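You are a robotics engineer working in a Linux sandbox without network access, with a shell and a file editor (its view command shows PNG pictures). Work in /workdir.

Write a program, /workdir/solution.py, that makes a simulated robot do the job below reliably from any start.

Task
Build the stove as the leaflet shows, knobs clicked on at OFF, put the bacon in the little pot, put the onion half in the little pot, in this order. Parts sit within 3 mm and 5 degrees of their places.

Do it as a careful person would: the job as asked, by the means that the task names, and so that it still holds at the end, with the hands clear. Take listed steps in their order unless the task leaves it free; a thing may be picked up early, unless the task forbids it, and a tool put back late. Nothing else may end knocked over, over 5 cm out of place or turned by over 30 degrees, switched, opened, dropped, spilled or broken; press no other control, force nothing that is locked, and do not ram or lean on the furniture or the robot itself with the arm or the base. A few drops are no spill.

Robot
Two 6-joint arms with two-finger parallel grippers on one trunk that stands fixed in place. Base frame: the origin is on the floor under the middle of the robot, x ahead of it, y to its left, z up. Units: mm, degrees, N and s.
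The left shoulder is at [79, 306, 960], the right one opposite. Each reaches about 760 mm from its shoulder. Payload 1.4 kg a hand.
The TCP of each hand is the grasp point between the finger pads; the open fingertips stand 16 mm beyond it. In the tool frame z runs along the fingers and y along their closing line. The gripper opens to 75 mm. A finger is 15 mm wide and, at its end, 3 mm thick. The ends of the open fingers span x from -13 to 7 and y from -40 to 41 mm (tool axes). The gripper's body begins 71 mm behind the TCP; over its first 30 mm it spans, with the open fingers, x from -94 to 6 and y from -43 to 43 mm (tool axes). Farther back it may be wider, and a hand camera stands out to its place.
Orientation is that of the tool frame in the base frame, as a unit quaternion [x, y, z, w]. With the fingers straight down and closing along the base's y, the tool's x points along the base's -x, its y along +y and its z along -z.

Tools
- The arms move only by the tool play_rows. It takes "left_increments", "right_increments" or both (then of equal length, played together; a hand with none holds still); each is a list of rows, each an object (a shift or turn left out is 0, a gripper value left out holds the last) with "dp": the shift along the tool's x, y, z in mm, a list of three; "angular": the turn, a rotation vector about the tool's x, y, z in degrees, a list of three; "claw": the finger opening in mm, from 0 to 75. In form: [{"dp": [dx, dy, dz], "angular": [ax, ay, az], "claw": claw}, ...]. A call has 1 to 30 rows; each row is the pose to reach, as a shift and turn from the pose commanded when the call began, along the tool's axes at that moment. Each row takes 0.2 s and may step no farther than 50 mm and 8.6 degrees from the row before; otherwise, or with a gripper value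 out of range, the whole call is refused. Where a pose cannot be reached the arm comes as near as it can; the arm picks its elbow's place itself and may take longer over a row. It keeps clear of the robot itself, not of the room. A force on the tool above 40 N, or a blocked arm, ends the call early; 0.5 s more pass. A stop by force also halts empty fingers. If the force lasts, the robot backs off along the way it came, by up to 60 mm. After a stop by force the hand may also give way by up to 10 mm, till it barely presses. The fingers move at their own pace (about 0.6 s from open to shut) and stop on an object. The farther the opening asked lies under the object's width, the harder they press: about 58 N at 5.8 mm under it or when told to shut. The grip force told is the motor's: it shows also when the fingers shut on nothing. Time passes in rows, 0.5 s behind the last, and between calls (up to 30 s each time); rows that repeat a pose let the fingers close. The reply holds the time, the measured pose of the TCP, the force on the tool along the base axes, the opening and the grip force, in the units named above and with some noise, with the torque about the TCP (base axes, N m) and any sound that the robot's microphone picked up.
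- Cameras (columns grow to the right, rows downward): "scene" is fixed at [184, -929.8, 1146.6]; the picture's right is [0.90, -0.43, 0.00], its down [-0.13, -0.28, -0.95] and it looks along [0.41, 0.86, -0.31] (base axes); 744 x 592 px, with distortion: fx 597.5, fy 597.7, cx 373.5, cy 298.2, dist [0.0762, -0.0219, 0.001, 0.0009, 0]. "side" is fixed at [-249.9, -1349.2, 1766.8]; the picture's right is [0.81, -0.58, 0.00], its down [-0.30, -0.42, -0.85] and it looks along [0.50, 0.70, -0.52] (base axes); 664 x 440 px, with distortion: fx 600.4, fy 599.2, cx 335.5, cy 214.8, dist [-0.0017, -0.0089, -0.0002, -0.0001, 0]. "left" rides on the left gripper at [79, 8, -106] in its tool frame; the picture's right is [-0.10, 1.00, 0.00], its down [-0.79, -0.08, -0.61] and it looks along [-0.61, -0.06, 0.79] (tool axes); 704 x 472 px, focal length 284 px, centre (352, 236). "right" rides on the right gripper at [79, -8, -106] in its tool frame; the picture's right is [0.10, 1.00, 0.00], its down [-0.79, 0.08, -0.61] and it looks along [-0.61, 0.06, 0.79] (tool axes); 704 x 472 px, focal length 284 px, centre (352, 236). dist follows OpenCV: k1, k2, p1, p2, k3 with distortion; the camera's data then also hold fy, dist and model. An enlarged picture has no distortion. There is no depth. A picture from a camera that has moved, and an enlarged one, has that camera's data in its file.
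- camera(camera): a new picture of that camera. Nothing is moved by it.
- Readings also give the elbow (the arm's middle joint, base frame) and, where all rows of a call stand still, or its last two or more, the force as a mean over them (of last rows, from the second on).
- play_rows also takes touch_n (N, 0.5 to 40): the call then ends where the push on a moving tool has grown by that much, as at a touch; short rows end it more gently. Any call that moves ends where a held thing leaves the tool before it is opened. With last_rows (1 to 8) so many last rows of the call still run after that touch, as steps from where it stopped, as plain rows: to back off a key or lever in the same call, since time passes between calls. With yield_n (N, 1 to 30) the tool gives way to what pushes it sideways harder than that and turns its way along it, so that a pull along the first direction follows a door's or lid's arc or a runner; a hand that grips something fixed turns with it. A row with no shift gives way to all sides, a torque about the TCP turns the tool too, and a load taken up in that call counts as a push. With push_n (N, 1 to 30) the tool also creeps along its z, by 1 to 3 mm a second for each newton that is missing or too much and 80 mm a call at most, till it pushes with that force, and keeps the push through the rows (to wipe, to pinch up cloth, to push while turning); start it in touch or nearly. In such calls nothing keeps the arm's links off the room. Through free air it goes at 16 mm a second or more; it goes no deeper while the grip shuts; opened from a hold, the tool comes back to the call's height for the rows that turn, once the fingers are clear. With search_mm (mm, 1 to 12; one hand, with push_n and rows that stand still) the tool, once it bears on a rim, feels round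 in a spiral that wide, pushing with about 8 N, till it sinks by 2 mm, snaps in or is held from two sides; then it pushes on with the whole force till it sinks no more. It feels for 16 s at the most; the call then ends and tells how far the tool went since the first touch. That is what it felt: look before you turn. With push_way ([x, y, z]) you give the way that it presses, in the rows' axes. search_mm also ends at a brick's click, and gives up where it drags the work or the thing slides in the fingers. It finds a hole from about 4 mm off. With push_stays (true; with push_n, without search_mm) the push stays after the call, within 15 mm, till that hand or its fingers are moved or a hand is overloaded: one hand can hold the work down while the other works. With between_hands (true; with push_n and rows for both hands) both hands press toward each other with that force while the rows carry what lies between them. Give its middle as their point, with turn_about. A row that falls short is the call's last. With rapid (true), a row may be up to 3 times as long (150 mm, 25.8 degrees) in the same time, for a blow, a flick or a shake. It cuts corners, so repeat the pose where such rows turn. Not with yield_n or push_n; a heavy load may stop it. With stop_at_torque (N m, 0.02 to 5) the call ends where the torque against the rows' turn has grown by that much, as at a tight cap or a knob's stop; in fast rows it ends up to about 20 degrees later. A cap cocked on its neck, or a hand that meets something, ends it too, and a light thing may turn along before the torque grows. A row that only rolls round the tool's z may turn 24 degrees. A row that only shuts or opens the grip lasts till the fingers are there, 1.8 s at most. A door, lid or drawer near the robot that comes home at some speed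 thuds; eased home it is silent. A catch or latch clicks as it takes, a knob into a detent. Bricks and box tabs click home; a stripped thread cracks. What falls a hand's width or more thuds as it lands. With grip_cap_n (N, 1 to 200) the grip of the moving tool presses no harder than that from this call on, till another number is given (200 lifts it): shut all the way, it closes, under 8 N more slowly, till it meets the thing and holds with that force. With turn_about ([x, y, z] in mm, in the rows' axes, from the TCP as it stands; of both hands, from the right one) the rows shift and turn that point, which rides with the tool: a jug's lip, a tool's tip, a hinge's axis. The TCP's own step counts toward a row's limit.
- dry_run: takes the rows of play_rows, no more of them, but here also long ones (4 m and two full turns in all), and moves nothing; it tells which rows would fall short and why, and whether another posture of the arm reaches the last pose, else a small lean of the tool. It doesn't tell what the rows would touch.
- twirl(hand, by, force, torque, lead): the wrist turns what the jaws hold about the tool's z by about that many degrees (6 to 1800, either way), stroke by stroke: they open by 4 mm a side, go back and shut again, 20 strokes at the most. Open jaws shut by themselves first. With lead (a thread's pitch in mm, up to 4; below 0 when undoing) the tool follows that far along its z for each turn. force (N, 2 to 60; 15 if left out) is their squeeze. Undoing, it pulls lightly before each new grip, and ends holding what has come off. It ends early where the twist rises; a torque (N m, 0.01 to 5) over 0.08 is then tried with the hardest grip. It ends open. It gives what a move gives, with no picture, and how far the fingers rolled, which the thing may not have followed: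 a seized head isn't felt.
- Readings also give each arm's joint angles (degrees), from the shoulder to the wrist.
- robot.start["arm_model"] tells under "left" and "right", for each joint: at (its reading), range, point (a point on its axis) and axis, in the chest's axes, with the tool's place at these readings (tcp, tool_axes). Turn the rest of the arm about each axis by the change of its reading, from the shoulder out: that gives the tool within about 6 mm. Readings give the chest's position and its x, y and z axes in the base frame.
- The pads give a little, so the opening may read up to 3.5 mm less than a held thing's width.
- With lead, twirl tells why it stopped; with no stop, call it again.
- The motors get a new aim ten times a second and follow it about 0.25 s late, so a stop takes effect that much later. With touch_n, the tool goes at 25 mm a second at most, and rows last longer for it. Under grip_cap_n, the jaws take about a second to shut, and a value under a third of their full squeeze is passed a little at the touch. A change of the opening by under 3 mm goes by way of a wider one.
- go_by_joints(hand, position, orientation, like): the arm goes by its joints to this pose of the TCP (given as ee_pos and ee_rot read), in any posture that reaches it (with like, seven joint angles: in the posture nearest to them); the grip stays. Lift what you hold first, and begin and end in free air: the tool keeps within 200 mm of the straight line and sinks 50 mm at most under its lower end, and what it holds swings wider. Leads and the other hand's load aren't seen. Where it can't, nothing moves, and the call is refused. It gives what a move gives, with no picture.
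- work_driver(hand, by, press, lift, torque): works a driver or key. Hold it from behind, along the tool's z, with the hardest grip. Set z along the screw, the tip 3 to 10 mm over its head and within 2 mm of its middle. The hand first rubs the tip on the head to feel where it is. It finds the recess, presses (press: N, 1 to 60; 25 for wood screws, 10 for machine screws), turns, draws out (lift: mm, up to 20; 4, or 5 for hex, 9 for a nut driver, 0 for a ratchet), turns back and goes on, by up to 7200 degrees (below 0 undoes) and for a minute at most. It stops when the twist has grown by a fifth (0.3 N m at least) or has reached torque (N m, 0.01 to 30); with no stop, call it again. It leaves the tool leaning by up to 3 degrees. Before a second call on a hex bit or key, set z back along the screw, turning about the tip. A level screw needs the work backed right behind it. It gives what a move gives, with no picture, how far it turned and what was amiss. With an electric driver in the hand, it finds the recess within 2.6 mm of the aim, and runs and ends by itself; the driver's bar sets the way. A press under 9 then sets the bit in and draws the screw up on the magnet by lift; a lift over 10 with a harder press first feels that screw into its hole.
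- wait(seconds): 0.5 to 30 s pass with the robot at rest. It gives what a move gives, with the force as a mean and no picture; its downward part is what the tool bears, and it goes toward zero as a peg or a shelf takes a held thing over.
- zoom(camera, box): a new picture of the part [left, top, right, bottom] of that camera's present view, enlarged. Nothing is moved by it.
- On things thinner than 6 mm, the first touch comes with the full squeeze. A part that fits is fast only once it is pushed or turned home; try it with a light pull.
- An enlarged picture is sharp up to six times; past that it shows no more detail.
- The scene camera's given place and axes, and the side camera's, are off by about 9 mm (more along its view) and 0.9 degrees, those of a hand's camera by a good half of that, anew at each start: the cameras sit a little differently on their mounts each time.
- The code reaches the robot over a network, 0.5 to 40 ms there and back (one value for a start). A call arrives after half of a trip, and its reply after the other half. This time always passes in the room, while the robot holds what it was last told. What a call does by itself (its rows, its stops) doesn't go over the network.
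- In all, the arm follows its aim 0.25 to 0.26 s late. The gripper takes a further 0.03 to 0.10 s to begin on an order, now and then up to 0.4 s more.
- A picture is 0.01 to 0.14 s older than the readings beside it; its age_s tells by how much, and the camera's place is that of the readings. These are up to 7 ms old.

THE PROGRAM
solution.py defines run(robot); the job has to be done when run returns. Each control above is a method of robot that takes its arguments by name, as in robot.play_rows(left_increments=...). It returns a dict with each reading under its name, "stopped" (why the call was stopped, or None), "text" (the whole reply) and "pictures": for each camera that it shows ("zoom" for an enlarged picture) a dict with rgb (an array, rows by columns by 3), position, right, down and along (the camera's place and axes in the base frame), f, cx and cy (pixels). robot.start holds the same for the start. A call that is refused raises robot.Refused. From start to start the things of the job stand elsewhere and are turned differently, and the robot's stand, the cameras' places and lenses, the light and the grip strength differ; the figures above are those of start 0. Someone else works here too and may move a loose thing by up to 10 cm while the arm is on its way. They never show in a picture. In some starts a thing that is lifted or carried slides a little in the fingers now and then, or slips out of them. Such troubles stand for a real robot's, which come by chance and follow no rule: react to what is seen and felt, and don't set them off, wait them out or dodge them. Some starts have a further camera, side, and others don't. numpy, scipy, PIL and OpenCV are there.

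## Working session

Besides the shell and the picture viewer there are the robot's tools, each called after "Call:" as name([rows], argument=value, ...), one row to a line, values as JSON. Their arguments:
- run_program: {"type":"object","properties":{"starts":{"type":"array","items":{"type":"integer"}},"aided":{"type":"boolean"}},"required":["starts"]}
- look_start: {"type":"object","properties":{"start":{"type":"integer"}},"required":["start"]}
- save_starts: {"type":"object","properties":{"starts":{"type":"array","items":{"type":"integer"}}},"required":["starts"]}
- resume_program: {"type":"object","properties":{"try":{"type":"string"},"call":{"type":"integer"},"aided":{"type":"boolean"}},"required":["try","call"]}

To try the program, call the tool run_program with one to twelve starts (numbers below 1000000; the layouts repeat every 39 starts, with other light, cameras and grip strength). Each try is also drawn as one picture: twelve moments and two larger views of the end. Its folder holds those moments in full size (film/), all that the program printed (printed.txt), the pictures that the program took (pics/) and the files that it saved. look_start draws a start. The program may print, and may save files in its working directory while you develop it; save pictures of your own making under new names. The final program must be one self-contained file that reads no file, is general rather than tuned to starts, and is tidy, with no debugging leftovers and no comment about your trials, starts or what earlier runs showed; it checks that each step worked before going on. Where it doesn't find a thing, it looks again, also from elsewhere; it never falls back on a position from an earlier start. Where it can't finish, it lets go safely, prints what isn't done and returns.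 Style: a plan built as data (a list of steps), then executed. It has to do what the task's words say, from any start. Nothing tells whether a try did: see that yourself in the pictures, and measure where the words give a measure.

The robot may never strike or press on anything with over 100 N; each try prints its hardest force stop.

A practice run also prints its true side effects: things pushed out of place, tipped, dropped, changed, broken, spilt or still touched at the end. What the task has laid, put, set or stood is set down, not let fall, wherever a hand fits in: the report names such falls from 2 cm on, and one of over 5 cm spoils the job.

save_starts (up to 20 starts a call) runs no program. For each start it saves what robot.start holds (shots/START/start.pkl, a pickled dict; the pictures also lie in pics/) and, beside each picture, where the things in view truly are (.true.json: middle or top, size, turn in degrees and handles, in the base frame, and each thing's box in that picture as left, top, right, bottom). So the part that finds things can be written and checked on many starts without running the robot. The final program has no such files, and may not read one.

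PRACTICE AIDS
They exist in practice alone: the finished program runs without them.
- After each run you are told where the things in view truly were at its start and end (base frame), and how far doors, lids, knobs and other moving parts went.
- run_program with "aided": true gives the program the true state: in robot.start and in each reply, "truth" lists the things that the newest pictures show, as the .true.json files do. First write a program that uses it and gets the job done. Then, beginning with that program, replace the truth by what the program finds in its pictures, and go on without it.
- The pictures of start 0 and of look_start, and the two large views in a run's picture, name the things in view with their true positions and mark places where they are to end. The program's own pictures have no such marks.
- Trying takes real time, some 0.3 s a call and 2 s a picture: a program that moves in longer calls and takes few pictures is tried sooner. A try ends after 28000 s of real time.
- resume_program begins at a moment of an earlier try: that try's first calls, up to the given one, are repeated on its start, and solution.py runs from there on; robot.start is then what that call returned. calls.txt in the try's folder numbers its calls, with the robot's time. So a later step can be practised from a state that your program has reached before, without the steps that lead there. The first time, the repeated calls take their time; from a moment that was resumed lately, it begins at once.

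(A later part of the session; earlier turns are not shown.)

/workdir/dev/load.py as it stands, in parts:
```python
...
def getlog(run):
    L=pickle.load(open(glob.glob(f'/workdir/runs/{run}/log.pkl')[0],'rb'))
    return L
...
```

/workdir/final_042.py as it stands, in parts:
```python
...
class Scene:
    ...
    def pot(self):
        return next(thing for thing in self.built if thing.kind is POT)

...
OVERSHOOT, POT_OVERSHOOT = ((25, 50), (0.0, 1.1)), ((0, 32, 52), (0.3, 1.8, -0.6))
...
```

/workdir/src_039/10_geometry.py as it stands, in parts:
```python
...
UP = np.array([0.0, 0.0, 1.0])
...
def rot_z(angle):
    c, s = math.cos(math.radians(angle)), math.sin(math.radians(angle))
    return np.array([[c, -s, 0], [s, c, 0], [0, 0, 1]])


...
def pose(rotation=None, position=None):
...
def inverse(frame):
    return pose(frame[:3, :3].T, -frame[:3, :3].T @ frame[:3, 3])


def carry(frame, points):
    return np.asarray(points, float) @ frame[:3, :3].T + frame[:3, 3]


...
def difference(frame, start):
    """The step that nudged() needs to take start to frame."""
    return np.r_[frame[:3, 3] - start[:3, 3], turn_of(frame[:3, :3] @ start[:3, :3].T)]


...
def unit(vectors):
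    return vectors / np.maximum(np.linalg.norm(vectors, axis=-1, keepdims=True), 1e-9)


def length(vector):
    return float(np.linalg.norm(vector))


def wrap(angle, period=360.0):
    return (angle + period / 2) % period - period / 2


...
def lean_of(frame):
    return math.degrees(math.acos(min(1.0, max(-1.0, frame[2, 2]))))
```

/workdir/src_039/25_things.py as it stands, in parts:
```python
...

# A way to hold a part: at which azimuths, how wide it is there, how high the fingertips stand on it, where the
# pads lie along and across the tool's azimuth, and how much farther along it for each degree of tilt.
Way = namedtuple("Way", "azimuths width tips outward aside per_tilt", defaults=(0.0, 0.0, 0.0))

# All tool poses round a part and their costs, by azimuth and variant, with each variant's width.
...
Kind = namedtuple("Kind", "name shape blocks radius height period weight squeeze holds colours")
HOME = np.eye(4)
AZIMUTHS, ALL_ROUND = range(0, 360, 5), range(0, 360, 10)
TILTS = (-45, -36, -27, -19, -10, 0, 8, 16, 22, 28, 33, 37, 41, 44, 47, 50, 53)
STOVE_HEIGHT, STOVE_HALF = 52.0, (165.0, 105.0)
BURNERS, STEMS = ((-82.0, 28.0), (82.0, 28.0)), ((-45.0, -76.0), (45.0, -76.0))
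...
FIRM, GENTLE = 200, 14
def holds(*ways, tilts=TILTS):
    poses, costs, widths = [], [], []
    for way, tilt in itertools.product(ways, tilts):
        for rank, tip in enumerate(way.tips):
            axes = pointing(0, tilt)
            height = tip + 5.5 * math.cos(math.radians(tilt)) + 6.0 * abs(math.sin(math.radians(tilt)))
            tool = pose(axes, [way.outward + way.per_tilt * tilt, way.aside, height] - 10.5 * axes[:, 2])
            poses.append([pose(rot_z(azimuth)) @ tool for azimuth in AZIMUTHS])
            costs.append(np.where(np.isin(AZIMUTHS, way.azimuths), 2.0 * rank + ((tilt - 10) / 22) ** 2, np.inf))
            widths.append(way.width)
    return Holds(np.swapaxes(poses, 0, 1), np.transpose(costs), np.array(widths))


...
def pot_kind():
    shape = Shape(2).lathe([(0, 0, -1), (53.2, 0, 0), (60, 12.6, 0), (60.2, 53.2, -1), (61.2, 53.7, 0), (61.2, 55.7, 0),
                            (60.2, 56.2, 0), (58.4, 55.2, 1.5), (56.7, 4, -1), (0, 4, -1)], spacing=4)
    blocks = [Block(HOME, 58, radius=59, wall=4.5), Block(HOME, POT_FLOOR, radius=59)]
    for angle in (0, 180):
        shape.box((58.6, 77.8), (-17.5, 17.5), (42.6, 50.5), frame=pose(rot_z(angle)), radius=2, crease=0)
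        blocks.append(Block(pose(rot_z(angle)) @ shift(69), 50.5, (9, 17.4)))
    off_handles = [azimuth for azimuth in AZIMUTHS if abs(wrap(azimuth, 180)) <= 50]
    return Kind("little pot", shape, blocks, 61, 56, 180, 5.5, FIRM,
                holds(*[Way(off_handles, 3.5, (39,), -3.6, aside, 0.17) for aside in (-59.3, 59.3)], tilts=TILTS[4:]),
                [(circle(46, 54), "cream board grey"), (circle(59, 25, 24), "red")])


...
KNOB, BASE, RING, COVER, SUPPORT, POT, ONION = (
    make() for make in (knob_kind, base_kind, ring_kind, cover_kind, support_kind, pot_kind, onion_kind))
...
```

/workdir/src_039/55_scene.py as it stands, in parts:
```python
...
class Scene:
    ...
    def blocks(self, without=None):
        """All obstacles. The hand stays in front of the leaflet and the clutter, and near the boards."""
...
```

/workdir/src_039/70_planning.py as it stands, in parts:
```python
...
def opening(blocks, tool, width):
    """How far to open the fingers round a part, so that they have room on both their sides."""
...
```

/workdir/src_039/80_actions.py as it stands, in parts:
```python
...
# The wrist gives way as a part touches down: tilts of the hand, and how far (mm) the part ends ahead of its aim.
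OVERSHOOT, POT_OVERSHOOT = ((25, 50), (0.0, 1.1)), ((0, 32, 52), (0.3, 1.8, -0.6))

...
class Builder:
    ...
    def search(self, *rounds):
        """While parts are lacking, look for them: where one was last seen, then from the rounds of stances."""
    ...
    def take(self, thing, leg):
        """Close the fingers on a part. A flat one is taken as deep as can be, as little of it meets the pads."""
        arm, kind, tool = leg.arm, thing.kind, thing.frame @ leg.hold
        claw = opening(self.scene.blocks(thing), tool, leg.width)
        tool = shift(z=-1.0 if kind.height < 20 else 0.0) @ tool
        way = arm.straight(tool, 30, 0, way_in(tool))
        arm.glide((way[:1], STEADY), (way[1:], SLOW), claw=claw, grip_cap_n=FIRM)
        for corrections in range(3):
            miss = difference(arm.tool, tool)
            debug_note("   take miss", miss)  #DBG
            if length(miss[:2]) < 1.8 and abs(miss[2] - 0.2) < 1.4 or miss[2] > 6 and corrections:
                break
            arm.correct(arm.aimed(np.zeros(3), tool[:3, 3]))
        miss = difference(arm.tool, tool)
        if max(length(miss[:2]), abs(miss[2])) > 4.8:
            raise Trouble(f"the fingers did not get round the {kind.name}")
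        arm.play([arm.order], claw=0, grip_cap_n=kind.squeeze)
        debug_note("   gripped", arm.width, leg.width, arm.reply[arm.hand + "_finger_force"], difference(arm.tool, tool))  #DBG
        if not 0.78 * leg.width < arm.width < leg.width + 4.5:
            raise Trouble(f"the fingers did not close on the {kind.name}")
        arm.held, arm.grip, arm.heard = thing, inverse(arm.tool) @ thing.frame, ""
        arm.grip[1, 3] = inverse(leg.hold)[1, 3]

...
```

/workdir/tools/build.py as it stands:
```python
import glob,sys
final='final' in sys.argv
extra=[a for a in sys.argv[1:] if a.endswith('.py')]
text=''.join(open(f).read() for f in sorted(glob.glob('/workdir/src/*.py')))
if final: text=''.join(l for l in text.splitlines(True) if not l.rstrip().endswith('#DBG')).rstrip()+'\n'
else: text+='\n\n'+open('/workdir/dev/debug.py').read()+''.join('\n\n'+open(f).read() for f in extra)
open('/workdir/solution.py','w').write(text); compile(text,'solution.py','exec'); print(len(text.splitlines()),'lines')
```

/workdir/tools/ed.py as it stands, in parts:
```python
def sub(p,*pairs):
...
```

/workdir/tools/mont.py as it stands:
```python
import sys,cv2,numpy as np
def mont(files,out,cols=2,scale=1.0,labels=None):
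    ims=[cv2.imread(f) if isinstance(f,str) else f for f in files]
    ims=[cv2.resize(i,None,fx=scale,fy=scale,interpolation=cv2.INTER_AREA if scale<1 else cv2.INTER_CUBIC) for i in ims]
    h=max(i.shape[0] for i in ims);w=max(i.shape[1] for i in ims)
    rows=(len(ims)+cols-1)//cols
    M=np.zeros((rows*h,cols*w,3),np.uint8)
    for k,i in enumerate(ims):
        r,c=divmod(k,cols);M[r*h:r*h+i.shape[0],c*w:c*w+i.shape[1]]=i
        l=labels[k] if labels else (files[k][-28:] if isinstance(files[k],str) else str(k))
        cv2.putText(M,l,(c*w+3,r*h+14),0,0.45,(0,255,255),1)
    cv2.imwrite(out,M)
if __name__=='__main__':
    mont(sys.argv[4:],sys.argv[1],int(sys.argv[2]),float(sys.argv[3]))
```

Call:
run_program(starts=[313,353,315,317,318,319,320,324,325,329], aided=true)

```text
start 313: the program ran to its end; ended at 449 s after 246 calls; force stops 0; side effects: none; picture: runs/046_start313/film.png
truly, at the start (base frame, mm): table stove middle [535.0, 125.0, 775.0], turned -90.0 degrees; alloy ring base middle [326.0, 353.0, 755.0], turned -108.0 degrees; brass flame ring middle [580.0, 355.0, 755.0], turned -90.0 degrees; black flame cover middle [616.0, -178.0, 756.0], turned 180.0 degrees; pan support middle [364.0, 513.0, 774.0], turned 49.0 degrees; alloy ring base middle [373.0, 138.0, 749.0], turned -172.0 degrees; brass flame ring middle [360.0, 16.0, 746.0], turned 4.0 degrees; black flame cover middle [562.0, -98.0, 756.0], turned -90.0 degrees; pan support middle [552.0, 474.0, 774.0], turned 176.0 degrees; little pot middle [573.0, -289.0, 777.0], turned -2.0 degrees; stove knob middle [318.0, -197.0, 753.0], turned -144.0 degrees; stove knob middle [482.0, -164.0, 762.0], turned -78.0 degrees; bacon middle [351.0, -269.0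, 762.0], turned 69.0 degrees; little pot top [573.0, -289.0, 753.0], turned 178.0 degrees; onion half middle [441.0, -330.0, 760.0], turned 92.0 degrees; stove grate board middle [500.0, 440.0, 759.0], turned -90.0 degrees
truly, at the end (base frame, mm): table stove middle [535.0, 125.0, 775.0], turned -90.0 degrees; alloy ring base middle [326.0, 353.0, 755.0], turned -108.0 degrees; brass flame ring middle [580.0, 355.0, 755.0], turned -90.0 degrees; black flame cover middle [616.0, -178.0, 756.0], turned 180.0 degrees; pan support middle [364.0, 513.0, 774.0], turned 49.0 degrees; alloy ring base middle [373.0, 138.0, 749.0], turned -172.0 degrees; brass flame ring middle [360.0, 16.0, 746.0], turned 4.0 degrees; black flame cover middle [562.0, -98.0, 756.0], turned -90.0 degrees; pan support middle [562.0, 44.0, 817.0], turned 90.0 degrees; little pot middle [563.0, 44.0, 870.0], turned 89.0 degrees; stove knob middle [318.0, -197.0, 753.0], turned -144.0 degrees; stove knob middle [482.0, -164.0, 762.0], turned -78.0 degrees; bacon middle [351.0, -269.0, 762.0], turned 69.0 degrees; little pot top [563.0, 44.0, 846.0], turned -91.0 degrees; onion half middle [441.0, -330.0, 760.0], turned 92.0 degrees; stove grate board middle [500.0, 440.0, 759.0], turned -90.0 degrees
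the pan support is not where it was

start 353: the program ran to its end; ended at 542 s after 297 calls; force stops 0; side effects: none; picture: runs/046_start353/film.png
truly, at the start (base frame, mm): table stove middle [418.0, 173.0, 775.0], turned 93.0 degrees; alloy ring base middle [285.0, 405.0, 758.0], turned -90.0 degrees; brass flame ring middle [513.0, 398.0, 755.0], turned -46.0 degrees; black flame cover middle [235.0, -198.0, 755.0], turned -121.0 degrees; pan support middle [282.0, 549.0, 774.0], turned -175.0 degrees; alloy ring base middle [377.0, 405.0, 758.0], turned -90.0 degrees; brass flame ring middle [237.0, 158.0, 746.0], turned -59.0 degrees; black flame cover middle [462.0, -48.0, 756.0], turned -90.0 degrees; pan support middle [470.0, 548.0, 774.0], turned -45.0 degrees; little pot middle [468.0, -188.0, 777.0], turned -90.0 degrees; stove knob middle [232.0, -117.0, 760.0], turned 58.0 degrees; stove knob middle [343.0, -128.0, 762.0], turned -90.0 degrees; bacon middle [258.0, -317.0, 753.0], turned -105.0 degrees; little pot top [468.0, -188.0, 753.0], turned 90.0 degrees; onion half middle [350.0, -266.0, 763.0], turned -143.0 degrees; little pot board middle [400.0, -140.0, 759.0], turned -90.0 degrees
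truly, at the end (base frame, mm): table stove middle [418.0, 173.0, 775.0], turned 93.0 degrees; alloy ring base middle [285.0, 405.0, 758.0], turned -90.0 degrees; brass flame ring middle [513.0, 398.0, 755.0], turned -46.0 degrees; black flame cover middle [233.0, -198.0, 754.0], turned -121.0 degrees; pan support middle [386.0, 254.0, 817.0], turned 93.0 degrees; alloy ring base middle [377.0, 405.0, 758.0], turned -90.0 degrees; brass flame ring middle [237.0, 158.0, 746.0], turned -59.0 degrees; black flame cover middle [462.0, -48.0, 756.0], turned -90.0 degrees; pan support middle [470.0, 548.0, 774.0], turned -45.0 degrees; little pot middle [385.0, 254.0, 870.0], turned -86.0 degrees; stove knob middle [231.0, -117.0, 759.0], turned 58.0 degrees; stove knob middle [343.0, -128.0, 762.0], turned -90.0 degrees; bacon middle [258.0, -317.0, 753.0], turned -105.0 degrees; little pot top [385.0, 254.0, 846.0], turned 94.0 degrees; onion half middle [350.0, -266.0, 763.0], turned -143.0 degrees; stove grate board middle [400.0, 490.0, 759.0], turned -90.0 degrees
the fingers did not get round the little pot
the fingers did not get round the little pot

start 315: the program ran to its end; ended at 380 s after 193 calls; force stops 0; side effects: none; picture: runs/046_start315/film.png
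truly, at the start (base frame, mm): table stove middle [520.0, 276.0, 775.0], turned -89.0 degrees; alloy ring base middle [352.0, 441.0, 754.0], turned 79.0 degrees; brass flame ring middle [576.0, 514.0, 755.0], turned -89.0 degrees; black flame cover middle [436.0, 14.0, 756.0], turned 19.0 degrees; pan support middle [405.0, 654.0, 774.0], turned -44.0 degrees; alloy ring base middle [473.0, 512.0, 758.0], turned -89.0 degrees; brass flame ring middle [323.0, 92.0, 751.0], turned -51.0 degrees; black flame cover middle [609.0, 60.0, 756.0], turned -96.0 degrees; pan support middle [576.0, 630.0, 774.0], turned -91.0 degrees; little pot middle [568.0, -88.0, 777.0], turned -90.0 degrees; stove knob middle [329.0, -11.0, 759.0], turned -173.0 degrees; stove knob middle [460.0, -57.0, 762.0], turned -121.0 degrees; bacon middle [333.0, -75.0, 761.0], turned 158.0 degrees; little pot top [568.0, -88.0, 753.0], turned 90.0 degrees; onion half middle [427.0, -129.0, 763.0], turned -155.0 degrees; little pot board middle [500.0, -40.0, 759.0], turned -90.0 degrees
truly, at the end (base frame, mm): table stove middle [520.0, 276.0, 775.0], turned -89.0 degrees; alloy ring base middle [352.0, 441.0, 754.0], turned 79.0 degrees; brass flame ring middle [576.0, 514.0, 755.0], turned -89.0 degrees; black flame cover middle [436.0, 14.0, 756.0], turned 19.0 degrees; pan support middle [549.0, 195.0, 817.0], turned -178.0 degrees; alloy ring base middle [473.0, 512.0, 758.0], turned -89.0 degrees; brass flame ring middle [323.0, 92.0, 751.0], turned -51.0 degrees; black flame cover middle [609.0, 60.0, 756.0], turned -96.0 degrees; pan support middle [576.0, 630.0, 774.0], turned -91.0 degrees; little pot middle [549.0, 194.0, 870.0], turned -91.0 degrees; stove knob middle [329.0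, -11.0, 759.0], turned -173.0 degrees; stove knob middle [460.0, -57.0, 762.0], turned -121.0 degrees; bacon middle [332.0, -75.0, 761.0], turned 158.0 degrees; little pot top [549.0, 194.0, 846.0], turned 89.0 degrees; onion half middle [427.0, -129.0, 763.0], turned -155.0 degrees; stove grate board middle [494.0, 597.0, 759.0], turned -89.0 degrees

start 317: the program ran to its end; ended at 386 s after 204 calls; force stops 0; side effects: none; picture: runs/046_start317/film.png
truly, at the start (base frame, mm): table stove middle [535.0, 275.0, 775.0], turned -90.0 degrees; alloy ring base middle [360.0, 299.0, 749.0], turned -110.0 degrees; brass flame ring middle [341.0, 398.0, 746.0], turned 134.0 degrees; black flame cover middle [517.0, 29.0, 756.0], turned 27.0 degrees; pan support middle [378.0, 702.0, 772.0], turned 146.0 degrees; alloy ring base middle [564.0, 508.0, 758.0], turned -178.0 degrees; brass flame ring middle [382.0, -158.0, 755.0], turned -90.0 degrees; black flame cover middle [622.0, 2.0, 756.0], turned -101.0 degrees; pan support middle [570.0, 648.0, 774.0], turned -45.0 degrees; little pot middle [583.0, -139.0, 777.0], turned -145.0 degrees; stove knob middle [353.0, -33.0, 762.0], turned -138.0 degrees; stove knob middle [447.0, -40.0, 762.0], turned -91.0 degrees; bacon middle [314.0, -93.0, 755.0], turned -85.0 degrees; little pot top [583.0, -139.0, 753.0], turned 35.0 degrees; onion half middle [450.0, -127.0, 763.0], turned -91.0 degrees; little pot board middle [504.0, -53.0, 759.0], turned -91.0 degrees
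truly, at the end (base frame, mm): table stove middle [535.0, 275.0, 775.0], turned -90.0 degrees; alloy ring base middle [360.0, 299.0, 749.0], turned -110.0 degrees; brass flame ring middle [341.0, 398.0, 746.0], turned 134.0 degrees; black flame cover middle [517.0, 29.0, 756.0], turned 27.0 degrees; pan support middle [562.0, 194.0, 817.0], turned 90.0 degrees; alloy ring base middle [564.0, 508.0, 758.0], turned -178.0 degrees; brass flame ring middle [382.0, -158.0, 755.0], turned -90.0 degrees; black flame cover middle [622.0, 2.0, 756.0], turned -101.0 degrees; pan support middle [570.0, 648.0, 774.0], turned -45.0 degrees; little pot middle [562.0, 194.0, 870.0], turned -91.0 degrees; stove knob middle [353.0, -33.0, 762.0], turned -138.0 degrees; stove knob middle [447.0, -40.0, 762.0], turned -91.0 degrees; bacon middle [314.0, -93.0, 755.0], turned -85.0 degrees; little pot top [562.0, 194.0, 846.0], turned 89.0 degrees; onion half middle [450.0, -127.0, 763.0], turned -91.0 degrees; stove grate board middle [500.0, 590.0, 759.0], turned -90.0 degrees

start 318: the program ran to its end; ended at 421 s after 229 calls; force stops 0; side effects: none; picture: runs/046_start318/film.png
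truly, at the start (base frame, mm): table stove middle [585.0, 125.0, 775.0], turned -90.0 degrees; alloy ring base middle [404.0, 451.0, 758.0], turned 175.0 degrees; brass flame ring middle [413.0, 199.0, 746.0], turned -123.0 degrees; black flame cover middle [416.0, -35.0, 749.0], turned -51.0 degrees; pan support middle [418.0, 571.0, 771.0], turned 88.0 degrees; alloy ring base middle [464.0, 363.0, 758.0], turned -62.0 degrees; brass flame ring middle [401.0, 89.0, 746.0], turned -81.0 degrees; black flame cover middle [556.0, -386.0, 747.0], turned 111.0 degrees; pan support middle [612.0, 589.0, 772.0], turned 38.0 degrees; little pot middle [627.0, -240.0, 777.0], turned -109.0 degrees; stove knob middle [365.0, -121.0, 753.0], turned 94.0 degrees; stove knob middle [510.0, -132.0, 762.0], turned -160.0 degrees; bacon middle [375.0, -297.0, 759.0], turned 34.0 degrees; little pot top [627.0, -240.0, 753.0], turned 71.0 degrees; onion half middle [408.0, -204.0, 763.0], turned -107.0 degrees; little pot board middle [550.0, -190.0, 759.0], turned -90.0 degrees
truly, at the end (base frame, mm): table stove middle [585.0, 125.0, 775.0], turned -90.0 degrees; alloy ring base middle [404.0, 451.0, 758.0], turned 175.0 degrees; brass flame ring middle [413.0, 199.0, 746.0], turned -123.0 degrees; black flame cover middle [416.0, -35.0, 749.0], turned -51.0 degrees; pan support middle [614.0, 44.0, 817.0], turned 0.0 degrees; alloy ring base middle [464.0, 363.0, 758.0], turned -62.0 degrees; brass flame ring middle [401.0, 89.0, 746.0], turned -81.0 degrees; black flame cover middle [556.0, -386.0, 747.0], turned 111.0 degrees; pan support middle [612.0, 589.0, 772.0], turned 38.0 degrees; little pot middle [615.0, 41.0, 870.0], turned -89.0 degrees; stove knob middle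 [365.0, -121.0, 753.0], turned 94.0 degrees; stove knob middle [510.0, -132.0, 762.0], turned -160.0 degrees; bacon middle [374.0, -297.0, 759.0], turned 34.0 degrees; little pot top [615.0, 41.0, 846.0], turned 91.0 degrees; onion half middle [408.0, -204.0, 763.0], turned -107.0 degrees; stove grate board middle [550.0, 440.0, 759.0], turned -90.0 degrees
the fingers did not get round the little pot

start 319: the program ran to its end; ended at 418 s after 218 calls; force stops 0; side effects: none; picture: runs/046_start319/film.png
truly, at the start (base frame, mm): table stove middle [535.0, 125.0, 775.0], turned -90.0 degrees; alloy ring base middle [378.0, 336.0, 758.0], turned 6.0 degrees; brass flame ring middle [605.0, 336.0, 755.0], turned 158.0 degrees; black flame cover middle [375.0, 195.0, 747.0], turned -73.0 degrees; pan support middle [374.0, 492.0, 774.0], turned 64.0 degrees; alloy ring base middle [477.0, 355.0, 758.0], turned -90.0 degrees; brass flame ring middle [361.0, -139.0, 755.0], turned -2.0 degrees; black flame cover middle [514.0, -110.0, 756.0], turned 9.0 degrees; pan support middle [548.0, 491.0, 774.0], turned -77.0 degrees; little pot middle [588.0, -263.0, 777.0], turned -71.0 degrees; stove knob middle [326.0, -217.0, 758.0], turned 82.0 degrees; stove knob middle [443.0, -178.0, 762.0], turned -90.0 degrees; bacon middle [366.0, -354.0, 753.0], turned 29.0 degrees; little pot top [588.0, -263.0, 753.0], turned 109.0 degrees; onion half middle [403.0, -260.0, 763.0], turned -159.0 degrees; little pot board middle [500.0, -190.0, 759.0], turned -90.0 degrees
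truly, at the end (base frame, mm): table stove middle [535.0, 125.0, 775.0], turned -90.0 degrees; alloy ring base middle [378.0, 336.0, 758.0], turned 6.0 degrees; brass flame ring middle [605.0, 336.0, 755.0], turned 158.0 degrees; black flame cover middle [375.0, 195.0, 747.0], turned -73.0 degrees; pan support middle [563.0, 44.0, 817.0], turned 0.0 degrees; alloy ring base middle [477.0, 355.0, 758.0], turned -90.0 degrees; brass flame ring middle [361.0, -139.0, 755.0], turned -2.0 degrees; black flame cover middle [514.0, -110.0, 756.0], turned 9.0 degrees; pan support middle [548.0, 491.0, 774.0], turned -77.0 degrees; little pot middle [562.0, 43.0, 870.0], turned -90.0 degrees; stove knob middle [326.0, -217.0, 758.0], turned 82.0 degrees; stove knob middle [443.0, -178.0, 762.0], turned -90.0 degrees; bacon middle [366.0, -354.0, 753.0], turned 29.0 degrees; little pot top [562.0, 43.0, 846.0], turned 90.0 degrees; onion half middle [403.0, -260.0, 763.0], turned -159.0 degrees; stove grate board middle [500.0, 440.0, 759.0], turned -90.0 degrees

start 320: the program ran to its end; ended at 353 s after 174 calls; force stops 0; side effects: none; picture: runs/046_start320/film.png
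truly, at the start (base frame, mm): table stove middle [500.0, 169.0, 775.0], turned 175.0 degrees; alloy ring base middle [385.0, 355.0, 758.0], turned -90.0 degrees; brass flame ring middle [580.0, 355.0, 755.0], turned -90.0 degrees; black flame cover middle [357.0, -374.0, 747.0], turned 112.0 degrees; pan support middle [384.0, 571.0, 772.0], turned 117.0 degrees; alloy ring base middle [477.0, 355.0, 758.0], turned -90.0 degrees; brass flame ring middle [358.0, -5.0, 746.0], turned 66.0 degrees; black flame cover middle [391.0, -105.0, 756.0], turned -97.0 degrees; pan support middle [570.0, 498.0, 774.0], turned -45.0 degrees; little pot middle [568.0, -238.0, 777.0], turned -90.0 degrees; stove knob middle [324.0, -85.0, 753.0], turned 41.0 degrees; stove knob middle [443.0, -178.0, 762.0], turned -90.0 degrees; bacon middle [344.0, -232.0, 762.0], turned 152.0 degrees; little pot top [568.0, -238.0, 753.0], turned 90.0 degrees; onion half middle [451.0, -297.0, 763.0], turned -34.0 degrees; little pot board middle [500.0, -190.0, 759.0], turned -90.0 degrees
truly, at the end (base frame, mm): table stove middle [500.0, 169.0, 775.0], turned 175.0 degrees; alloy ring base middle [385.0, 355.0, 758.0], turned -90.0 degrees; brass flame ring middle [580.0, 355.0, 755.0], turned -90.0 degrees; black flame cover middle [357.0, -374.0, 747.0], turned 112.0 degrees; pan support middle [416.0, 150.0, 817.0], turned -5.0 degrees; alloy ring base middle [477.0, 355.0, 758.0], turned -90.0 degrees; brass flame ring middle [358.0, -5.0, 746.0], turned 66.0 degrees; black flame cover middle [391.0, -105.0, 756.0], turned -97.0 degrees; pan support middle [570.0, 498.0, 774.0], turned -45.0 degrees; little pot middle [417.0, 146.0, 870.0], turned -6.0 degrees; stove knob middle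 [324.0, -85.0, 753.0], turned 41.0 degrees; stove knob middle [443.0, -178.0, 762.0], turned -90.0 degrees; bacon middle [344.0, -232.0, 762.0], turned 152.0 degrees; little pot top [417.0, 146.0, 846.0], turned 174.0 degrees; onion half middle [451.0, -297.0, 763.0], turned -34.0 degrees; stove grate board middle [500.0, 440.0, 759.0], turned -90.0 degrees

start 324: the program ran to its end; ended at 342 s after 172 calls; force stops 0; side effects: none; picture: runs/046_start324/film.png
truly, at the start (base frame, mm): table stove middle [435.0, 125.0, 775.0], turned -90.0 degrees; alloy ring base middle [305.0, 441.0, 758.0], turned 3.0 degrees; brass flame ring middle [514.0, 337.0, 755.0], turned -106.0 degrees; black flame cover middle [370.0, -98.0, 756.0], turned -90.0 degrees; pan support middle [277.0, 570.0, 771.0], turned -103.0 degrees; alloy ring base middle [266.0, 207.0, 749.0], turned -135.0 degrees; brass flame ring middle [273.0, 78.0, 746.0], turned -61.0 degrees; black flame cover middle [258.0, -65.0, 756.0], turned -15.0 degrees; pan support middle [441.0, 516.0, 774.0], turned 92.0 degrees; little pot middle [468.0, -238.0, 777.0], turned -90.0 degrees; stove knob middle [258.0, -147.0, 762.0], turned -82.0 degrees; stove knob middle [343.0, -178.0, 762.0], turned -90.0 degrees; bacon middle [222.0, -203.0, 753.0], turned 89.0 degrees; little pot top [468.0, -238.0, 753.0], turned 90.0 degrees; onion half middle [353.0, -318.0, 763.0], turned 160.0 degrees; stove grate board middle [400.0, 440.0, 759.0], turned -90.0 degrees
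truly, at the end (base frame, mm): table stove middle [435.0, 125.0, 775.0], turned -90.0 degrees; alloy ring base middle [305.0, 441.0, 758.0], turned 3.0 degrees; brass flame ring middle [514.0, 337.0, 755.0], turned -106.0 degrees; black flame cover middle [370.0, -98.0, 756.0], turned -90.0 degrees; pan support middle [463.0, 44.0, 817.0], turned -180.0 degrees; alloy ring base middle [266.0, 207.0, 749.0], turned -135.0 degrees; brass flame ring middle [273.0, 78.0, 746.0], turned -61.0 degrees; black flame cover middle [258.0, -65.0, 756.0], turned -15.0 degrees; pan support middle [441.0, 516.0, 774.0], turned 92.0 degrees; little pot middle [462.0, 43.0, 870.0], turned -89.0 degrees; stove knob middle [258.0, -147.0, 762.0], turned -81.0 degrees; stove knob middle [343.0, -178.0, 762.0], turned -90.0 degrees; bacon middle [222.0, -203.0, 753.0], turned 89.0 degrees; little pot top [462.0, 43.0, 846.0], turned 91.0 degrees; onion half middle [353.0, -318.0, 763.0], turned 160.0 degrees; stove grate board middle [400.0, 440.0, 759.0], turned -90.0 degrees

start 325: the program ran to its end; ended at 442 s after 224 calls; force stops 0; side effects: none; picture: runs/046_start325/film.png
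truly, at the start (base frame, mm): table stove middle [470.0, 79.0, 775.0], turned 89.0 degrees; alloy ring base middle [293.0, 335.0, 758.0], turned 44.0 degrees; brass flame ring middle [405.0, 302.0, 755.0], turned -180.0 degrees; black flame cover middle [368.0, -164.0, 756.0], turned 76.0 degrees; pan support middle [309.0, 520.0, 771.0], turned -169.0 degrees; alloy ring base middle [309.0, -1.0, 749.0], turned -101.0 degrees; brass flame ring middle [285.0, -112.0, 752.0], turned 149.0 degrees; black flame cover middle [512.0, -148.0, 756.0], turned -90.0 degrees; pan support middle [503.0, 525.0, 773.0], turned -143.0 degrees; little pot middle [528.0, -380.0, 776.0], turned -65.0 degrees; stove knob middle [268.0, -290.0, 753.0], turned 15.0 degrees; stove knob middle [413.0, -237.0, 762.0], turned -107.0 degrees; bacon middle [318.0, -367.0, 762.0], turned 91.0 degrees; little pot top [528.0, -376.0, 752.0], turned 115.0 degrees; onion half middle [390.0, -346.0, 763.0], turned 0.0 degrees; stove grate board middle [450.0, 390.0, 759.0], turned -90.0 degrees
truly, at the end (base frame, mm): table stove middle [470.0, 79.0, 775.0], turned 89.0 degrees; alloy ring base middle [293.0, 335.0, 758.0], turned 44.0 degrees; brass flame ring middle [405.0, 302.0, 755.0], turned -180.0 degrees; black flame cover middle [368.0, -164.0, 756.0], turned 76.0 degrees; pan support middle [443.0, 162.0, 817.0], turned 89.0 degrees; alloy ring base middle [309.0, -1.0, 749.0], turned -101.0 degrees; brass flame ring middle [285.0, -112.0, 752.0], turned 149.0 degrees; black flame cover middle [512.0, -148.0, 756.0], turned -90.0 degrees; pan support middle [503.0, 526.0, 773.0], turned -143.0 degrees; little pot middle [443.0, 162.0, 870.0], turned 89.0 degrees; stove knob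 middle [268.0, -290.0, 753.0], turned 15.0 degrees; stove knob middle [413.0, -237.0, 762.0], turned -107.0 degrees; bacon middle [318.0, -367.0, 762.0], turned 91.0 degrees; little pot top [443.0, 162.0, 846.0], turned -91.0 degrees; onion half middle [390.0, -346.0, 763.0], turned 0.0 degrees; stove grate board middle [450.0, 390.0, 759.0], turned -90.0 degrees
the left arm did not get there: stopped in row 9 (left hand): the held thing left the tool; the commanded pose is now the measured one
the left arm did not get there: stopped in row 8 (left hand): the held thing left the tool; the commanded pose is now the measured one

start 329: the program crashed; ended at 154 s after 70 calls; force stops 0; side effects: none; picture: runs/046_start329/film.png
truly, at the start (base frame, mm): table stove middle [443.0, 224.0, 775.0], turned -89.0 degrees; alloy ring base middle [320.0, 489.0, 758.0], turned 32.0 degrees; brass flame ring middle [418.0, 441.0, 755.0], turned 165.0 degrees; black flame cover middle [404.0, 9.0, 756.0], turned -81.0 degrees; pan support middle [285.0, 657.0, 772.0], turned -168.0 degrees; alloy ring base middle [240.0, 286.0, 749.0], turned 91.0 degrees; brass flame ring middle [241.0, -234.0, 751.0], turned -76.0 degrees; black flame cover middle [492.0, -4.0, 756.0], turned -77.0 degrees; pan support middle [470.0, 598.0, 774.0], turned -45.0 degrees; little pot middle [468.0, -138.0, 777.0], turned -90.0 degrees; stove knob middle [220.0, -99.0, 753.0], turned 27.0 degrees; stove knob middle [361.0, -110.0, 762.0], turned 143.0 degrees; bacon middle [278.0, -165.0, 762.0], turned -78.0 degrees; little pot top [468.0, -138.0, 753.0], turned 90.0 degrees; onion half middle [343.0, -197.0, 763.0], turned -169.0 degrees; little pot board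 middle [400.0, -90.0, 759.0], turned -90.0 degrees
truly, at the end (base frame, mm): table stove middle [443.0, 224.0, 775.0], turned -89.0 degrees; alloy ring base middle [320.0, 489.0, 758.0], turned 32.0 degrees; brass flame ring middle [418.0, 441.0, 755.0], turned 165.0 degrees; black flame cover middle [404.0, 9.0, 756.0], turned -81.0 degrees; pan support middle [473.0, 143.0, 817.0], turned 91.0 degrees; alloy ring base middle [240.0, 286.0, 749.0], turned 91.0 degrees; brass flame ring middle [241.0, -234.0, 751.0], turned -76.0 degrees; black flame cover middle [492.0, -4.0, 756.0], turned -77.0 degrees; pan support middle [470.0, 598.0, 774.0], turned -45.0 degrees; little pot middle [473.0, 143.0, 870.0], turned -90.0 degrees; stove knob middle [220.0, -99.0, 753.0], turned 27.0 degrees; stove knob middle [361.0, -110.0, 762.0], turned 143.0 degrees; bacon middle [278.0, -165.0, 762.0], turned -78.0 degrees; little pot top [473.0, 143.0, 846.0], turned 90.0 degrees; onion half middle [343.0, -197.0, 763.0], turned -169.0 degrees; stove leaflet middle [685.0, 193.0, 873.0], turned -90.0 degrees
Traceback (most recent call last):
  File "solution.py", line 2253, in run
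    try: _run(robot)
         ~~~~^^^^^^^
  File "solution.py", line 2280, in _run
    spots=sc.free_spots(pot()); spot=spots[np.argmin(np.linalg.norm(spots[:,:2]-home[:2,3]+[20,0],axis=1))]
                                           ~~~~~~~~~^^^^^^^^^^^^^^^^^^^^^^^^^^^^^^^^^^^^^^^^^^^^^^^^^^^^^^
ValueError: attempt to get argmin of an empty sequence
```

```bash
cd /workdir && export OMP_NUM_THREADS=1 OPENBLAS_NUM_THREADS=1 && cat > dev/t_potdeep2.py <<'EOF'
exec(open('/workdir/dev/load.py').read())
R=[]
for d in sorted(sum((glob.glob(f'/workdir/runs/{p}/log.pkl') for p in sys.argv[1:] if p[0]=='0'),[])):
    run=d.split('/')[-2]; L=getlog(run); last=None; cur=None
    tips=[(int(n.split()[2]),int(n.split()[1])) for n in L['notes'] if n.startswith('TIP')]
    for f in L['fits']:
        if f['kind']!=5: continue
        tip=([39]+[t for i,t in tips if i<=f['i']])[-1]
        l=L['looks'][f['i']]; tool=f['view']@inverse(l['mount'])
        if f['what']=='in hand' and last!='in hand':
            g0,g1=inverse(tool)@f['expected'],inverse(tool)@f['frame']; t=np.array([0,0,14.1])
            p0,p1=carry(inverse(g0),t),carry(inverse(g1),t); dd=difference(g1@inverse(g0),HOME); side=np.sign(g0[1,3])
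            cur=dict(run=run,i=f['i'],tip=tip,tilt=180-lean_of(tool),d0=56-p0[2],d1=56-p1[2],rot=dd[3:]*[side,1,side],w=l['width'],sc=f['score'],tool=tool,side=side,h=l['h'],off=np.full(2,np.nan),yaw=np.nan,seen=np.full(2,np.nan),lean=lean_of(f['frame']))
            R.append(cur)
        if f['what']=='check' and last=='in hand' and cur and l['truth']:
            T=l['truth']; st=[t for t in T if t['name']=='table stove']; p=[t for t in T if t['name']=='little pot' and 'centre' in t]
            if st and p and abs(p[0]['centre'][2]-870)<2:
                S=pose(rot_z(st[0]['yaw']),(*st[0]['centre'][:2],792)); off=np.array(p[0]['centre'])-carry(S,[82,28,0])
                ah=unit((cur['tool'][:3,2]-cur['tool'][:3,0])*[1,1,0]); cur['off']=np.array([off@ah,off@np.cross(UP,ah)*cur['side']]); cur['yaw']=wrap(p[0]['yaw']-st[0]['yaw'],180)*cur['side']
        last=f['what']
for tip in sorted({r['tip'] for r in R}):
    Q=[r for r in R if r['tip']==tip]; A=np.array([(r['d0'],r['d1'],r['d1']-r['d0'],r['w'],*r['rot'],r['lean'],r['sc']) for r in Q])
    print('tip',tip,len(Q),'d0 d1 change width rx ry rz lean score'); print(np.percentile(A,[0,10,50,90,100],axis=0))
    for lo,hi in ((0,20),(20,39),(39,46),(46,60)):
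        O=np.array([(*r['off'],r['yaw']) for r in Q if lo<=r['tilt']<hi and np.isfinite(r['off'][0])]).reshape(-1,3)
        if len(O): print('   tilt',lo,hi,len(O),'ahead/aside/yaw mean',O.mean(0),'sd',O.std(0),'rms %.2f max %.2f'%(np.sqrt((O[:,:2]**2).sum(1).mean()),np.linalg.norm(O[:,:2],axis=1).max()))
if 'v' in sys.argv:
    for r in R:
        if np.isfinite(r['off'][0]): print(r['run'],r['i'],r['tip'],r['h'][0],'t%.0f'%r['tilt'],int(r['side']),'w',r['w'],r['rot'],r['off'],r['yaw'])
EOF
python dev/t_potdeep2.py '03[89]_*' '043_*' '046_*'; grep -c . /dev/null; grep -h "take miss" runs/046_*/dbg.txt | wc -l;  grep -B6 "did not get round" runs/046_*/dbg.txt | grep -E "leg|miss" | cut -c1-170
```

```text
tip 28 37 d0 d1 change width rx ry rz lean score
[[19.15 19.59 -3.91  4.1   0.29 -3.98 -1.57  0.35  0.46]
 [21.27 21.23 -1.7   4.7   1.68 -1.73 -0.3   1.41  0.54]
 [23.59 22.81 -0.33  5.2   2.46 -0.03  0.87  2.34  0.63]
 [25.47 25.63  0.51  5.64  3.71  0.41  1.94  3.29  0.68]
 [26.55 26.4   1.58  6.    5.88  1.15  2.82  3.71  0.69]]
   tilt 0 20 2 ahead/aside/yaw mean [ 0.08 -1.8   0.5 ] sd [0.06 0.38 0.5 ] rms 1.84 max 2.18
   tilt 20 39 9 ahead/aside/yaw mean [-0.56 -0.21  0.33] sd [0.77 1.31 1.33] rms 1.63 max 2.26
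   tilt 39 46 6 ahead/aside/yaw mean [-0.48 -0.02  0.67] sd [0.9  0.86 0.75] rms 1.33 max 2.24
   tilt 46 60 2 ahead/aside/yaw mean [-0.12 -1.41  2.5 ] sd [0.12 1.41 0.5 ] rms 2.00 max 2.83
tip 33 27 d0 d1 change width rx ry rz lean score
[[16.34 14.89 -2.88  3.7   1.73 -1.91 -1.5   1.48  0.53]
 [17.04 16.72 -1.36  4.44  2.03 -0.38 -0.9   2.08  0.57]
 [18.43 18.07 -0.27  5.    2.93 -0.09  0.22  2.77  0.63]
 [21.23 20.91  0.66  5.54  3.55  0.43  1.45  3.23  0.68]
 [22.06 21.91  1.22  5.8   3.99  0.56  2.14  3.34  0.7 ]]
   tilt 0 20 6 ahead/aside/yaw mean [-0.39 -0.57  0.67] sd [0.56 0.47 0.47] rms 1.00 max 1.41
   tilt 20 39 8 ahead/aside/yaw mean [-0.55 -0.75 -0.12] sd [0.81 1.28 1.27] rms 1.77 max 3.44
   tilt 39 46 3 ahead/aside/yaw mean [-0.47  0.47  1.67] sd [0.42 0.84 2.36] rms 1.15 max 1.41
   tilt 46 60 1 ahead/aside/yaw mean [ 0.31 -2.81  1.  ] sd [0. 0. 0.] rms 2.83 max 2.83
tip 39 33 d0 d1 change width rx ry rz lean score
[[ 8.05  7.12 -3.13  4.2  -0.56 -5.09 -3.14  2.11  0.44]
 [10.12  8.63 -2.16  4.6   0.67 -4.35 -2.2   2.47  0.49]
 [11.31 11.45  0.12  4.9   2.51  0.16 -1.24  3.45  0.59]
 [14.26 14.52  1.87  5.2   4.6   0.55  1.16  5.18  0.68]
 [16.28 16.37  3.27  5.3   6.83  1.24  2.28  6.05  0.7 ]]
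   tilt 0 20 5 ahead/aside/yaw mean [-0.39  0.23 -0.2 ] sd [1.34 1.01 0.4 ] rms 1.74 max 3.16
   tilt 20 39 5 ahead/aside/yaw mean [ 0.65 -2.02  0.6 ] sd [0.88 0.98 0.49] rms 2.50 max 4.15
   tilt 39 46 8 ahead/aside/yaw mean [-1.18 -0.45  0.12] sd [4.19 2.74 1.96] rms 5.17 max 12.53
   tilt 46 60 11 ahead/aside/yaw mean [ 0.15 -0.22  0.36] sd [1.95 1.6  0.98] rms 2.53 max 3.86
0
108
runs/046_start318/dbg.txt- leg little pot right 5.49 tilt 47.00 final True [37.07 57.52 49.98 26.37 89.88 -0.03] [ 12.72  41.47 104.69 -12.37  86.92  -2.95]
runs/046_start318/dbg.txt- leg little pot right 4.58 tilt 47.00 final True [37.08 57.28 50.46 25.91 89.79  0.1 ] [ 12.72  41.47 104.69 -12.37  86.92  -2.95]
runs/046_start318/dbg.txt-   take miss [-2.2  -1.85 -9.24 -0.53  1.09 -0.4 ]
runs/046_start318/dbg.txt-   take miss [-1.22 -1.09  1.79  0.05  0.31 -0.4 ]
runs/046_start318/dbg.txt-   take miss [ 0.31  1.02  2.3   0.45 -0.22 -0.34]
runs/046_start353/dbg.txt- leg little pot left 4.89 tilt 33.00 final True [56.49 64.76 47.93 34.47 84.96 -7.23] [ 10.89 -16.41 140.96  27.39  71.73 -29.93]
runs/046_start353/dbg.txt- leg little pot left 6.07 tilt 33.00 final True [56.68 65.54 46.73 34.8  85.77 -5.98] [ 10.89 -16.41 140.96  27.39  71.73 -29.93]
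runs/046_start353/dbg.txt-   take miss [ 0.12  1.68 -1.56  0.45 -0.27  0.3 ]
runs/046_start353/dbg.txt-   take miss [-0.36  2.69 -6.36  0.55 -0.26  0.32]
runs/046_start353/dbg.txt-   take miss [ 0.02 -0.24  8.21 -0.64 -0.66 -0.01]
runs/046_start353/dbg.txt- leg little pot left 5.50 tilt 37.00 final True [45.67 67.15 45.54 30.55 84.37 -6.99] [ -9.85  -1.15 129.54  23.85  64.46 -38.85]
runs/046_start353/dbg.txt-   take miss [-2.95  0.33 -3.77  0.29  0.26 -0.3 ]
runs/046_start353/dbg.txt-   take miss [ 1.66 -0.88  2.52  0.05 -0.97  0.15]
runs/046_start353/dbg.txt-   take miss [-3.43  3.71 -8.5   1.14  0.29  0.05]
```

```bash
cd /workdir && cat > tools/takes.py <<'EOF'
import re,glob,sys,numpy as np,collections
np.set_printoptions(precision=1,suppress=True,linewidth=200)
S=[]
for f in sorted(sum([glob.glob(f'/workdir/runs/{p}/dbg.txt') for p in sys.argv[1:]],[])):
    seq=[]
    for l in open(f):
        if l.startswith(' leg'):
            m=re.search(r'leg (.*?) (left|right) \S+ tilt (\S+) final \S+ \[(.*?)\]',l); name=m[1]; elbow=float(m[4].split()[2]); seq=[]
        v=lambda: np.array(re.findall(r'\[(.*?)\]',l)[-1].split(),float)[:3]
        if 'take miss' in l: seq.append(v())
        if 'gripped' in l: S.append((name,elbow,seq,v(),f.split('/')[3]))
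        if 'did not get round' in l: S.append((name,elbow,seq,None,f.split('/')[3]))
print(len(S))
for lo,hi in ((0,52),(52,60),(60,75),(75,200)):
    Q=[s for s in S if lo<=s[1]<hi]
    print('elbow',lo,hi,len(Q),'failed',sum(s[3] is None for s in Q),'corrs',collections.Counter(len(s[2]) for s in Q))
    for k in range(3):
        Z=np.array([s[2][k][2] for s in Q if len(s[2])>k]); 
        if len(Z): print('    z miss',k,len(Z),np.percentile(Z,[5,25,50,75,95]))
for s in S:
    if s[3] is None: print(s[4],s[0],'%.0f'%s[1],*s[2])
EOF
python tools/takes.py '03[89]_*' '04[01]_*' '043_*' '046_*'
```

```text
740
elbow 0 52 57 failed 6 corrs Counter({3: 24, 1: 18, 2: 15})
    z miss 0 57 [-6.1 -2.9 -1.6 -0.7  0.9]
    z miss 1 39 [-4.1 -2.3 -0.7  2.   6.4]
    z miss 2 24 [-8.5 -3.1 -0.2  2.2  4.9]
elbow 52 60 104 failed 4 corrs Counter({1: 53, 2: 26, 3: 25})
    z miss 0 104 [-3.6 -2.2 -0.9 -0.1  1.5]
    z miss 1 51 [-2.2 -1.1 -0.2  1.   4. ]
    z miss 2 25 [-4.  -1.6 -0.7  0.2  6.4]
elbow 60 75 136 failed 2 corrs Counter({1: 91, 3: 23, 2: 22})
    z miss 0 136 [-2.2 -1.2 -0.7 -0.2  0.7]
    z miss 1 45 [-3.2 -1.6 -0.2  0.4  1.9]
    z miss 2 23 [-3.1 -1.4 -0.2  0.8  2.7]
elbow 75 200 443 failed 0 corrs Counter({1: 380, 2: 42, 3: 21})
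    z miss 0 443 [-1.4 -0.5  0.1  0.5  1.2]
    z miss 1 63 [-2.2 -1.1 -0.2  0.4  1.8]
    z miss 2 21 [-2.6 -1.4 -0.3  0.8  1.9]
038_start162 knob 59 [-1.7  2.2 -3.4] [ 2.7 -2.1  4.2] [-0.4  0.8 -4.2]
038_start162 little pot 60 [  5.4   3.  -10.2] [ 3.   0.8 -2. ] [ 8.3  0.7 10.8]
038_start185 little pot 56 [-1.1  0.1 -3.4] [1.6 0.7 2.1] [1.7 0.7 7.2]
038_start194 little pot 51 [-1.4  0.8 -3. ] [ 2.2 -2.3  8.7]
038_start196 black cover 69 [ 5.5 -3.  -3. ] [6.8 0.1 1.5] [9.2 2.3 8.5]
039_start196 little pot 71 [ -0.9 -10.1 -18.1] [ -0.8  -3.5 -18.3] [ 2.8 -6.  -1.2]
041_start255 black cover 45 [-1.6  1.5 -3.9] [ 1.8 -2.4  6.1]
043_start275 little pot 57 [-1.9  0.5 -2.6] [ 1.7 -1.4  4.8] [-2.5  2.7 -6.3]
043_start275 little pot 50 [ 1.4  1.6 -1.6] [ 2.5 -3.5  8.5]
046_start318 little pot 50 [-2.2 -1.9 -9.2] [-1.2 -1.1  1.8] [0.3 1.  2.3]
046_start353 little pot 47 [ 0.1  1.7 -1.6] [-0.4  2.7 -6.4] [ 0.  -0.2  8.2]
046_start353 little pot 46 [-3.   0.3 -3.8] [ 1.7 -0.9  2.5] [-3.4  3.7 -8.5]
```

```bash
cd /workdir && cp -r src src_042 && cd tools && python - <<'EOF'
from ed import sub
sub('25_things.py',
('''# A way to hold a part: at which azimuths, how wide it is there, how high the fingertips stand on it, where the
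# pads lie along and across the tool's azimuth, and how much farther along it for each degree of tilt.
Way = namedtuple("Way", "azimuths width tips outward aside per_tilt", defaults=(0.0, 0.0, 0.0))
''','''# A way to hold a part: at which azimuths, how wide it is there, how high the fingertips stand on it (the best
# height first), and where the pads lie along and across the tool's azimuth. On a curved wall they have to lie
# farther along it for each degree of tilt beyond EVEN_TILT, by an amount for each of the heights.
Way = namedtuple("Way", "azimuths width tips outward aside per_tilt", defaults=(0.0, 0.0, (0.0, 0.0)))
'''),
('''TILTS = (-45, -36, -27, -19, -10, 0, 8, 16, 22, 28, 33, 37, 41, 44, 47, 50, 53)
''','''TILTS, EVEN_TILT = (-45, -36, -27, -19, -10, 0, 8, 16, 22, 28, 33, 37, 41, 44, 47, 50, 53), 21
'''),
('''            tool = pose(axes, [way.outward + way.per_tilt * tilt, way.aside, height] - 10.5 * axes[:, 2])
''','''            outward = way.outward + way.per_tilt[rank] * (tilt - EVEN_TILT)
            tool = pose(axes, [outward, way.aside, height] - 10.5 * axes[:, 2])
'''),
('''    return Kind("little pot", shape, blocks, 61, 56, 180, 5.5, FIRM,
                holds(*[Way(off_handles, 3.5, (39,), -3.6, aside, 0.17) for aside in (-59.3, 59.3)], tilts=TILTS[4:]),
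''','''    by_wall = [Way(off_handles, 3.5, (29, 39), 0.0, aside, (0.39, 0.17)) for aside in (-59.3, 59.3)]
    return Kind("little pot", shape, blocks, 61, 56, 180, 5.5, FIRM, holds(*by_wall, tilts=TILTS[4:]),
'''))
sub('80_actions.py',
('((0, 32, 52), (0.3, 1.8, -0.6))','((0, 32, 45), (0.3, 1.1, 0.0))'),
('''        """Close the fingers on a part. A flat one is taken as deep as can be, as little of it meets the pads."""
        arm, kind, tool = leg.arm, thing.kind, thing.frame @ leg.hold
        claw = opening(self.scene.blocks(thing), tool, leg.width)
''','''        """Close the fingers on a part. A flat one is taken as deep as can be, as little of it meets the pads."""
        arm, kind, tool = leg.arm, thing.kind, thing.frame @ leg.hold
        claw, leeway = opening(self.scene.blocks(thing), tool, leg.width), 2.8 if kind is POT else 1.4
'''),
('''            if length(miss[:2]) < 1.8 and abs(miss[2] - 0.2) < 1.4 or miss[2] > 6 and corrections:
''','''            if length(miss[:2]) < leeway + 0.4 and abs(miss[2] - 0.2) < leeway or miss[2] > 6 and corrections:
'''),
('''        if max(length(miss[:2]), abs(miss[2])) > 4.8:
''','''        if max(length(miss[:2]), abs(miss[2])) > leeway + 3.4:
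'''))
EOF
cd .. && export OMP_NUM_THREADS=1 OPENBLAS_NUM_THREADS=1 && (python dev/t_plan.py 0 1 2 3 4 5 6 c9 > /tmp/a.txt & python dev/t_plan.py 11 13 14 15 18 19 c9 > /tmp/b.txt; wait; cat /tmp/a.txt /tmp/b.txt | cut -c1-260)
```

```text
0 8s kno:R16 t-8 e70/76 g4/4>L5 t-22 e84/64 g4/7 | kno:R11 t-37 e92/55 g4/7 | bas:R10 t-50 e63/51 g3/3 | rin:R10 t-50 e127/50 g3/4 | cov:R9 t-50 e99/50 g3/7 | pot:R23 t-41 e52/67 g27/16>R9 t-53 e120/51 g13/29 | bac:R21 t-44 e132/56 g14/4 l18 d16 @31,-7 | hal:R
1 7s bas:L11 t-28 e145/60 g4/5 | cov:L11 t-50 e48/113 g3/7 | bac:R11 t-44 e140/52 g8/8 d4 @20,20 | hal:R24 t-16 e108/101 g3/2>L13 t-44 e81/59 g3/3 d9 @8,-29
2 10s kno:L15 t36 e103/58 g6/7 | cov:L14 t36 e69/87 g4/7 | bac:L12 t-47 e43/145 g7/6 d4 @27,-7 | hal:R18 t-8 e127/112 g2/2>L6 t-0 e79/103 g2/6 d9 @-18,5
3 5s bac:L7 t-37 e111/87 g9/4 d4 @27,-7 | hal:L12 t-22 e47/77 g4/3 d14 @-18,5
4 9s pot:R14 t-22 e57/75 g29/29>L4 t-33 e86/63 g29/29 | bac:L6 t-41 e92/64 g8/9 d4 @27,-7 | hal:R34 t-8 e72/67 g2/2>L23 t-16 e73/65 g2/3 l18 d25 @-9,13
5 7s pot:L13 t-50 e45/101 g29/29 | bac:L6 t-33 e105/74 g9/5 d4 @28,-7 | hal:R21 t-8 e85/71 g2/2>L10 t-16 e80/58 g4/4 d14 @-18,5
6 6s kno:L11 t-16 e44/57 g4/7 | bac:L9 t-44 e50/51 g5/6 d4 @27,-7 | hal:L35 t-37 e58/57 g4/3 d25 @-18,5
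11 6s bac:L6 t-37 e57/112 g10/4 d4 @27,-7 | hal:L8 t-8 e46/86 g2/4 d9 @-18,5
13 11s kno:L11 t-37 e50/72 g2/7 | kno:R16 t-8 e109/119 g4/4>L5 t-22 e110/70 g4/7 | bac:R11 t-44 e137/57 g8/8 d4 @20,20 | hal:R19 t-8 e115/94 g2/2>L8 t-0 e104/81 g2/6 d9 @-13,-13
14 12s bac:L6 t-41 e65/68 g8/6 d4 @27,-7 | hal:R34 t-8 e98/98 g2/2>L22 t-28 e88/60 g2/1 d18 @-18,5
15 4s bac:L6 t-33 e92/88 g8/5 d4 @27,-7 | hal:L10 t-16 e56/75 g4/4 d14 @-18,5
18 7s kno:L10 t-16 e85/106 g4/7 | bac:L6 t-37 e81/94 g8/4 d4 @27,-7 | hal:R18 t-0 e130/83 g2/2>L7 t-8 e70/59 g2/4 d9 @-18,5
19 5s bac:L7 t-44 e52/117 g9/6 d4 @27,-7 | hal:L12 t-22 e54/100 g4/3 d14 @-18,5
```

```bash
cd /workdir
python tools/build.py
```

```text
2256 lines
```

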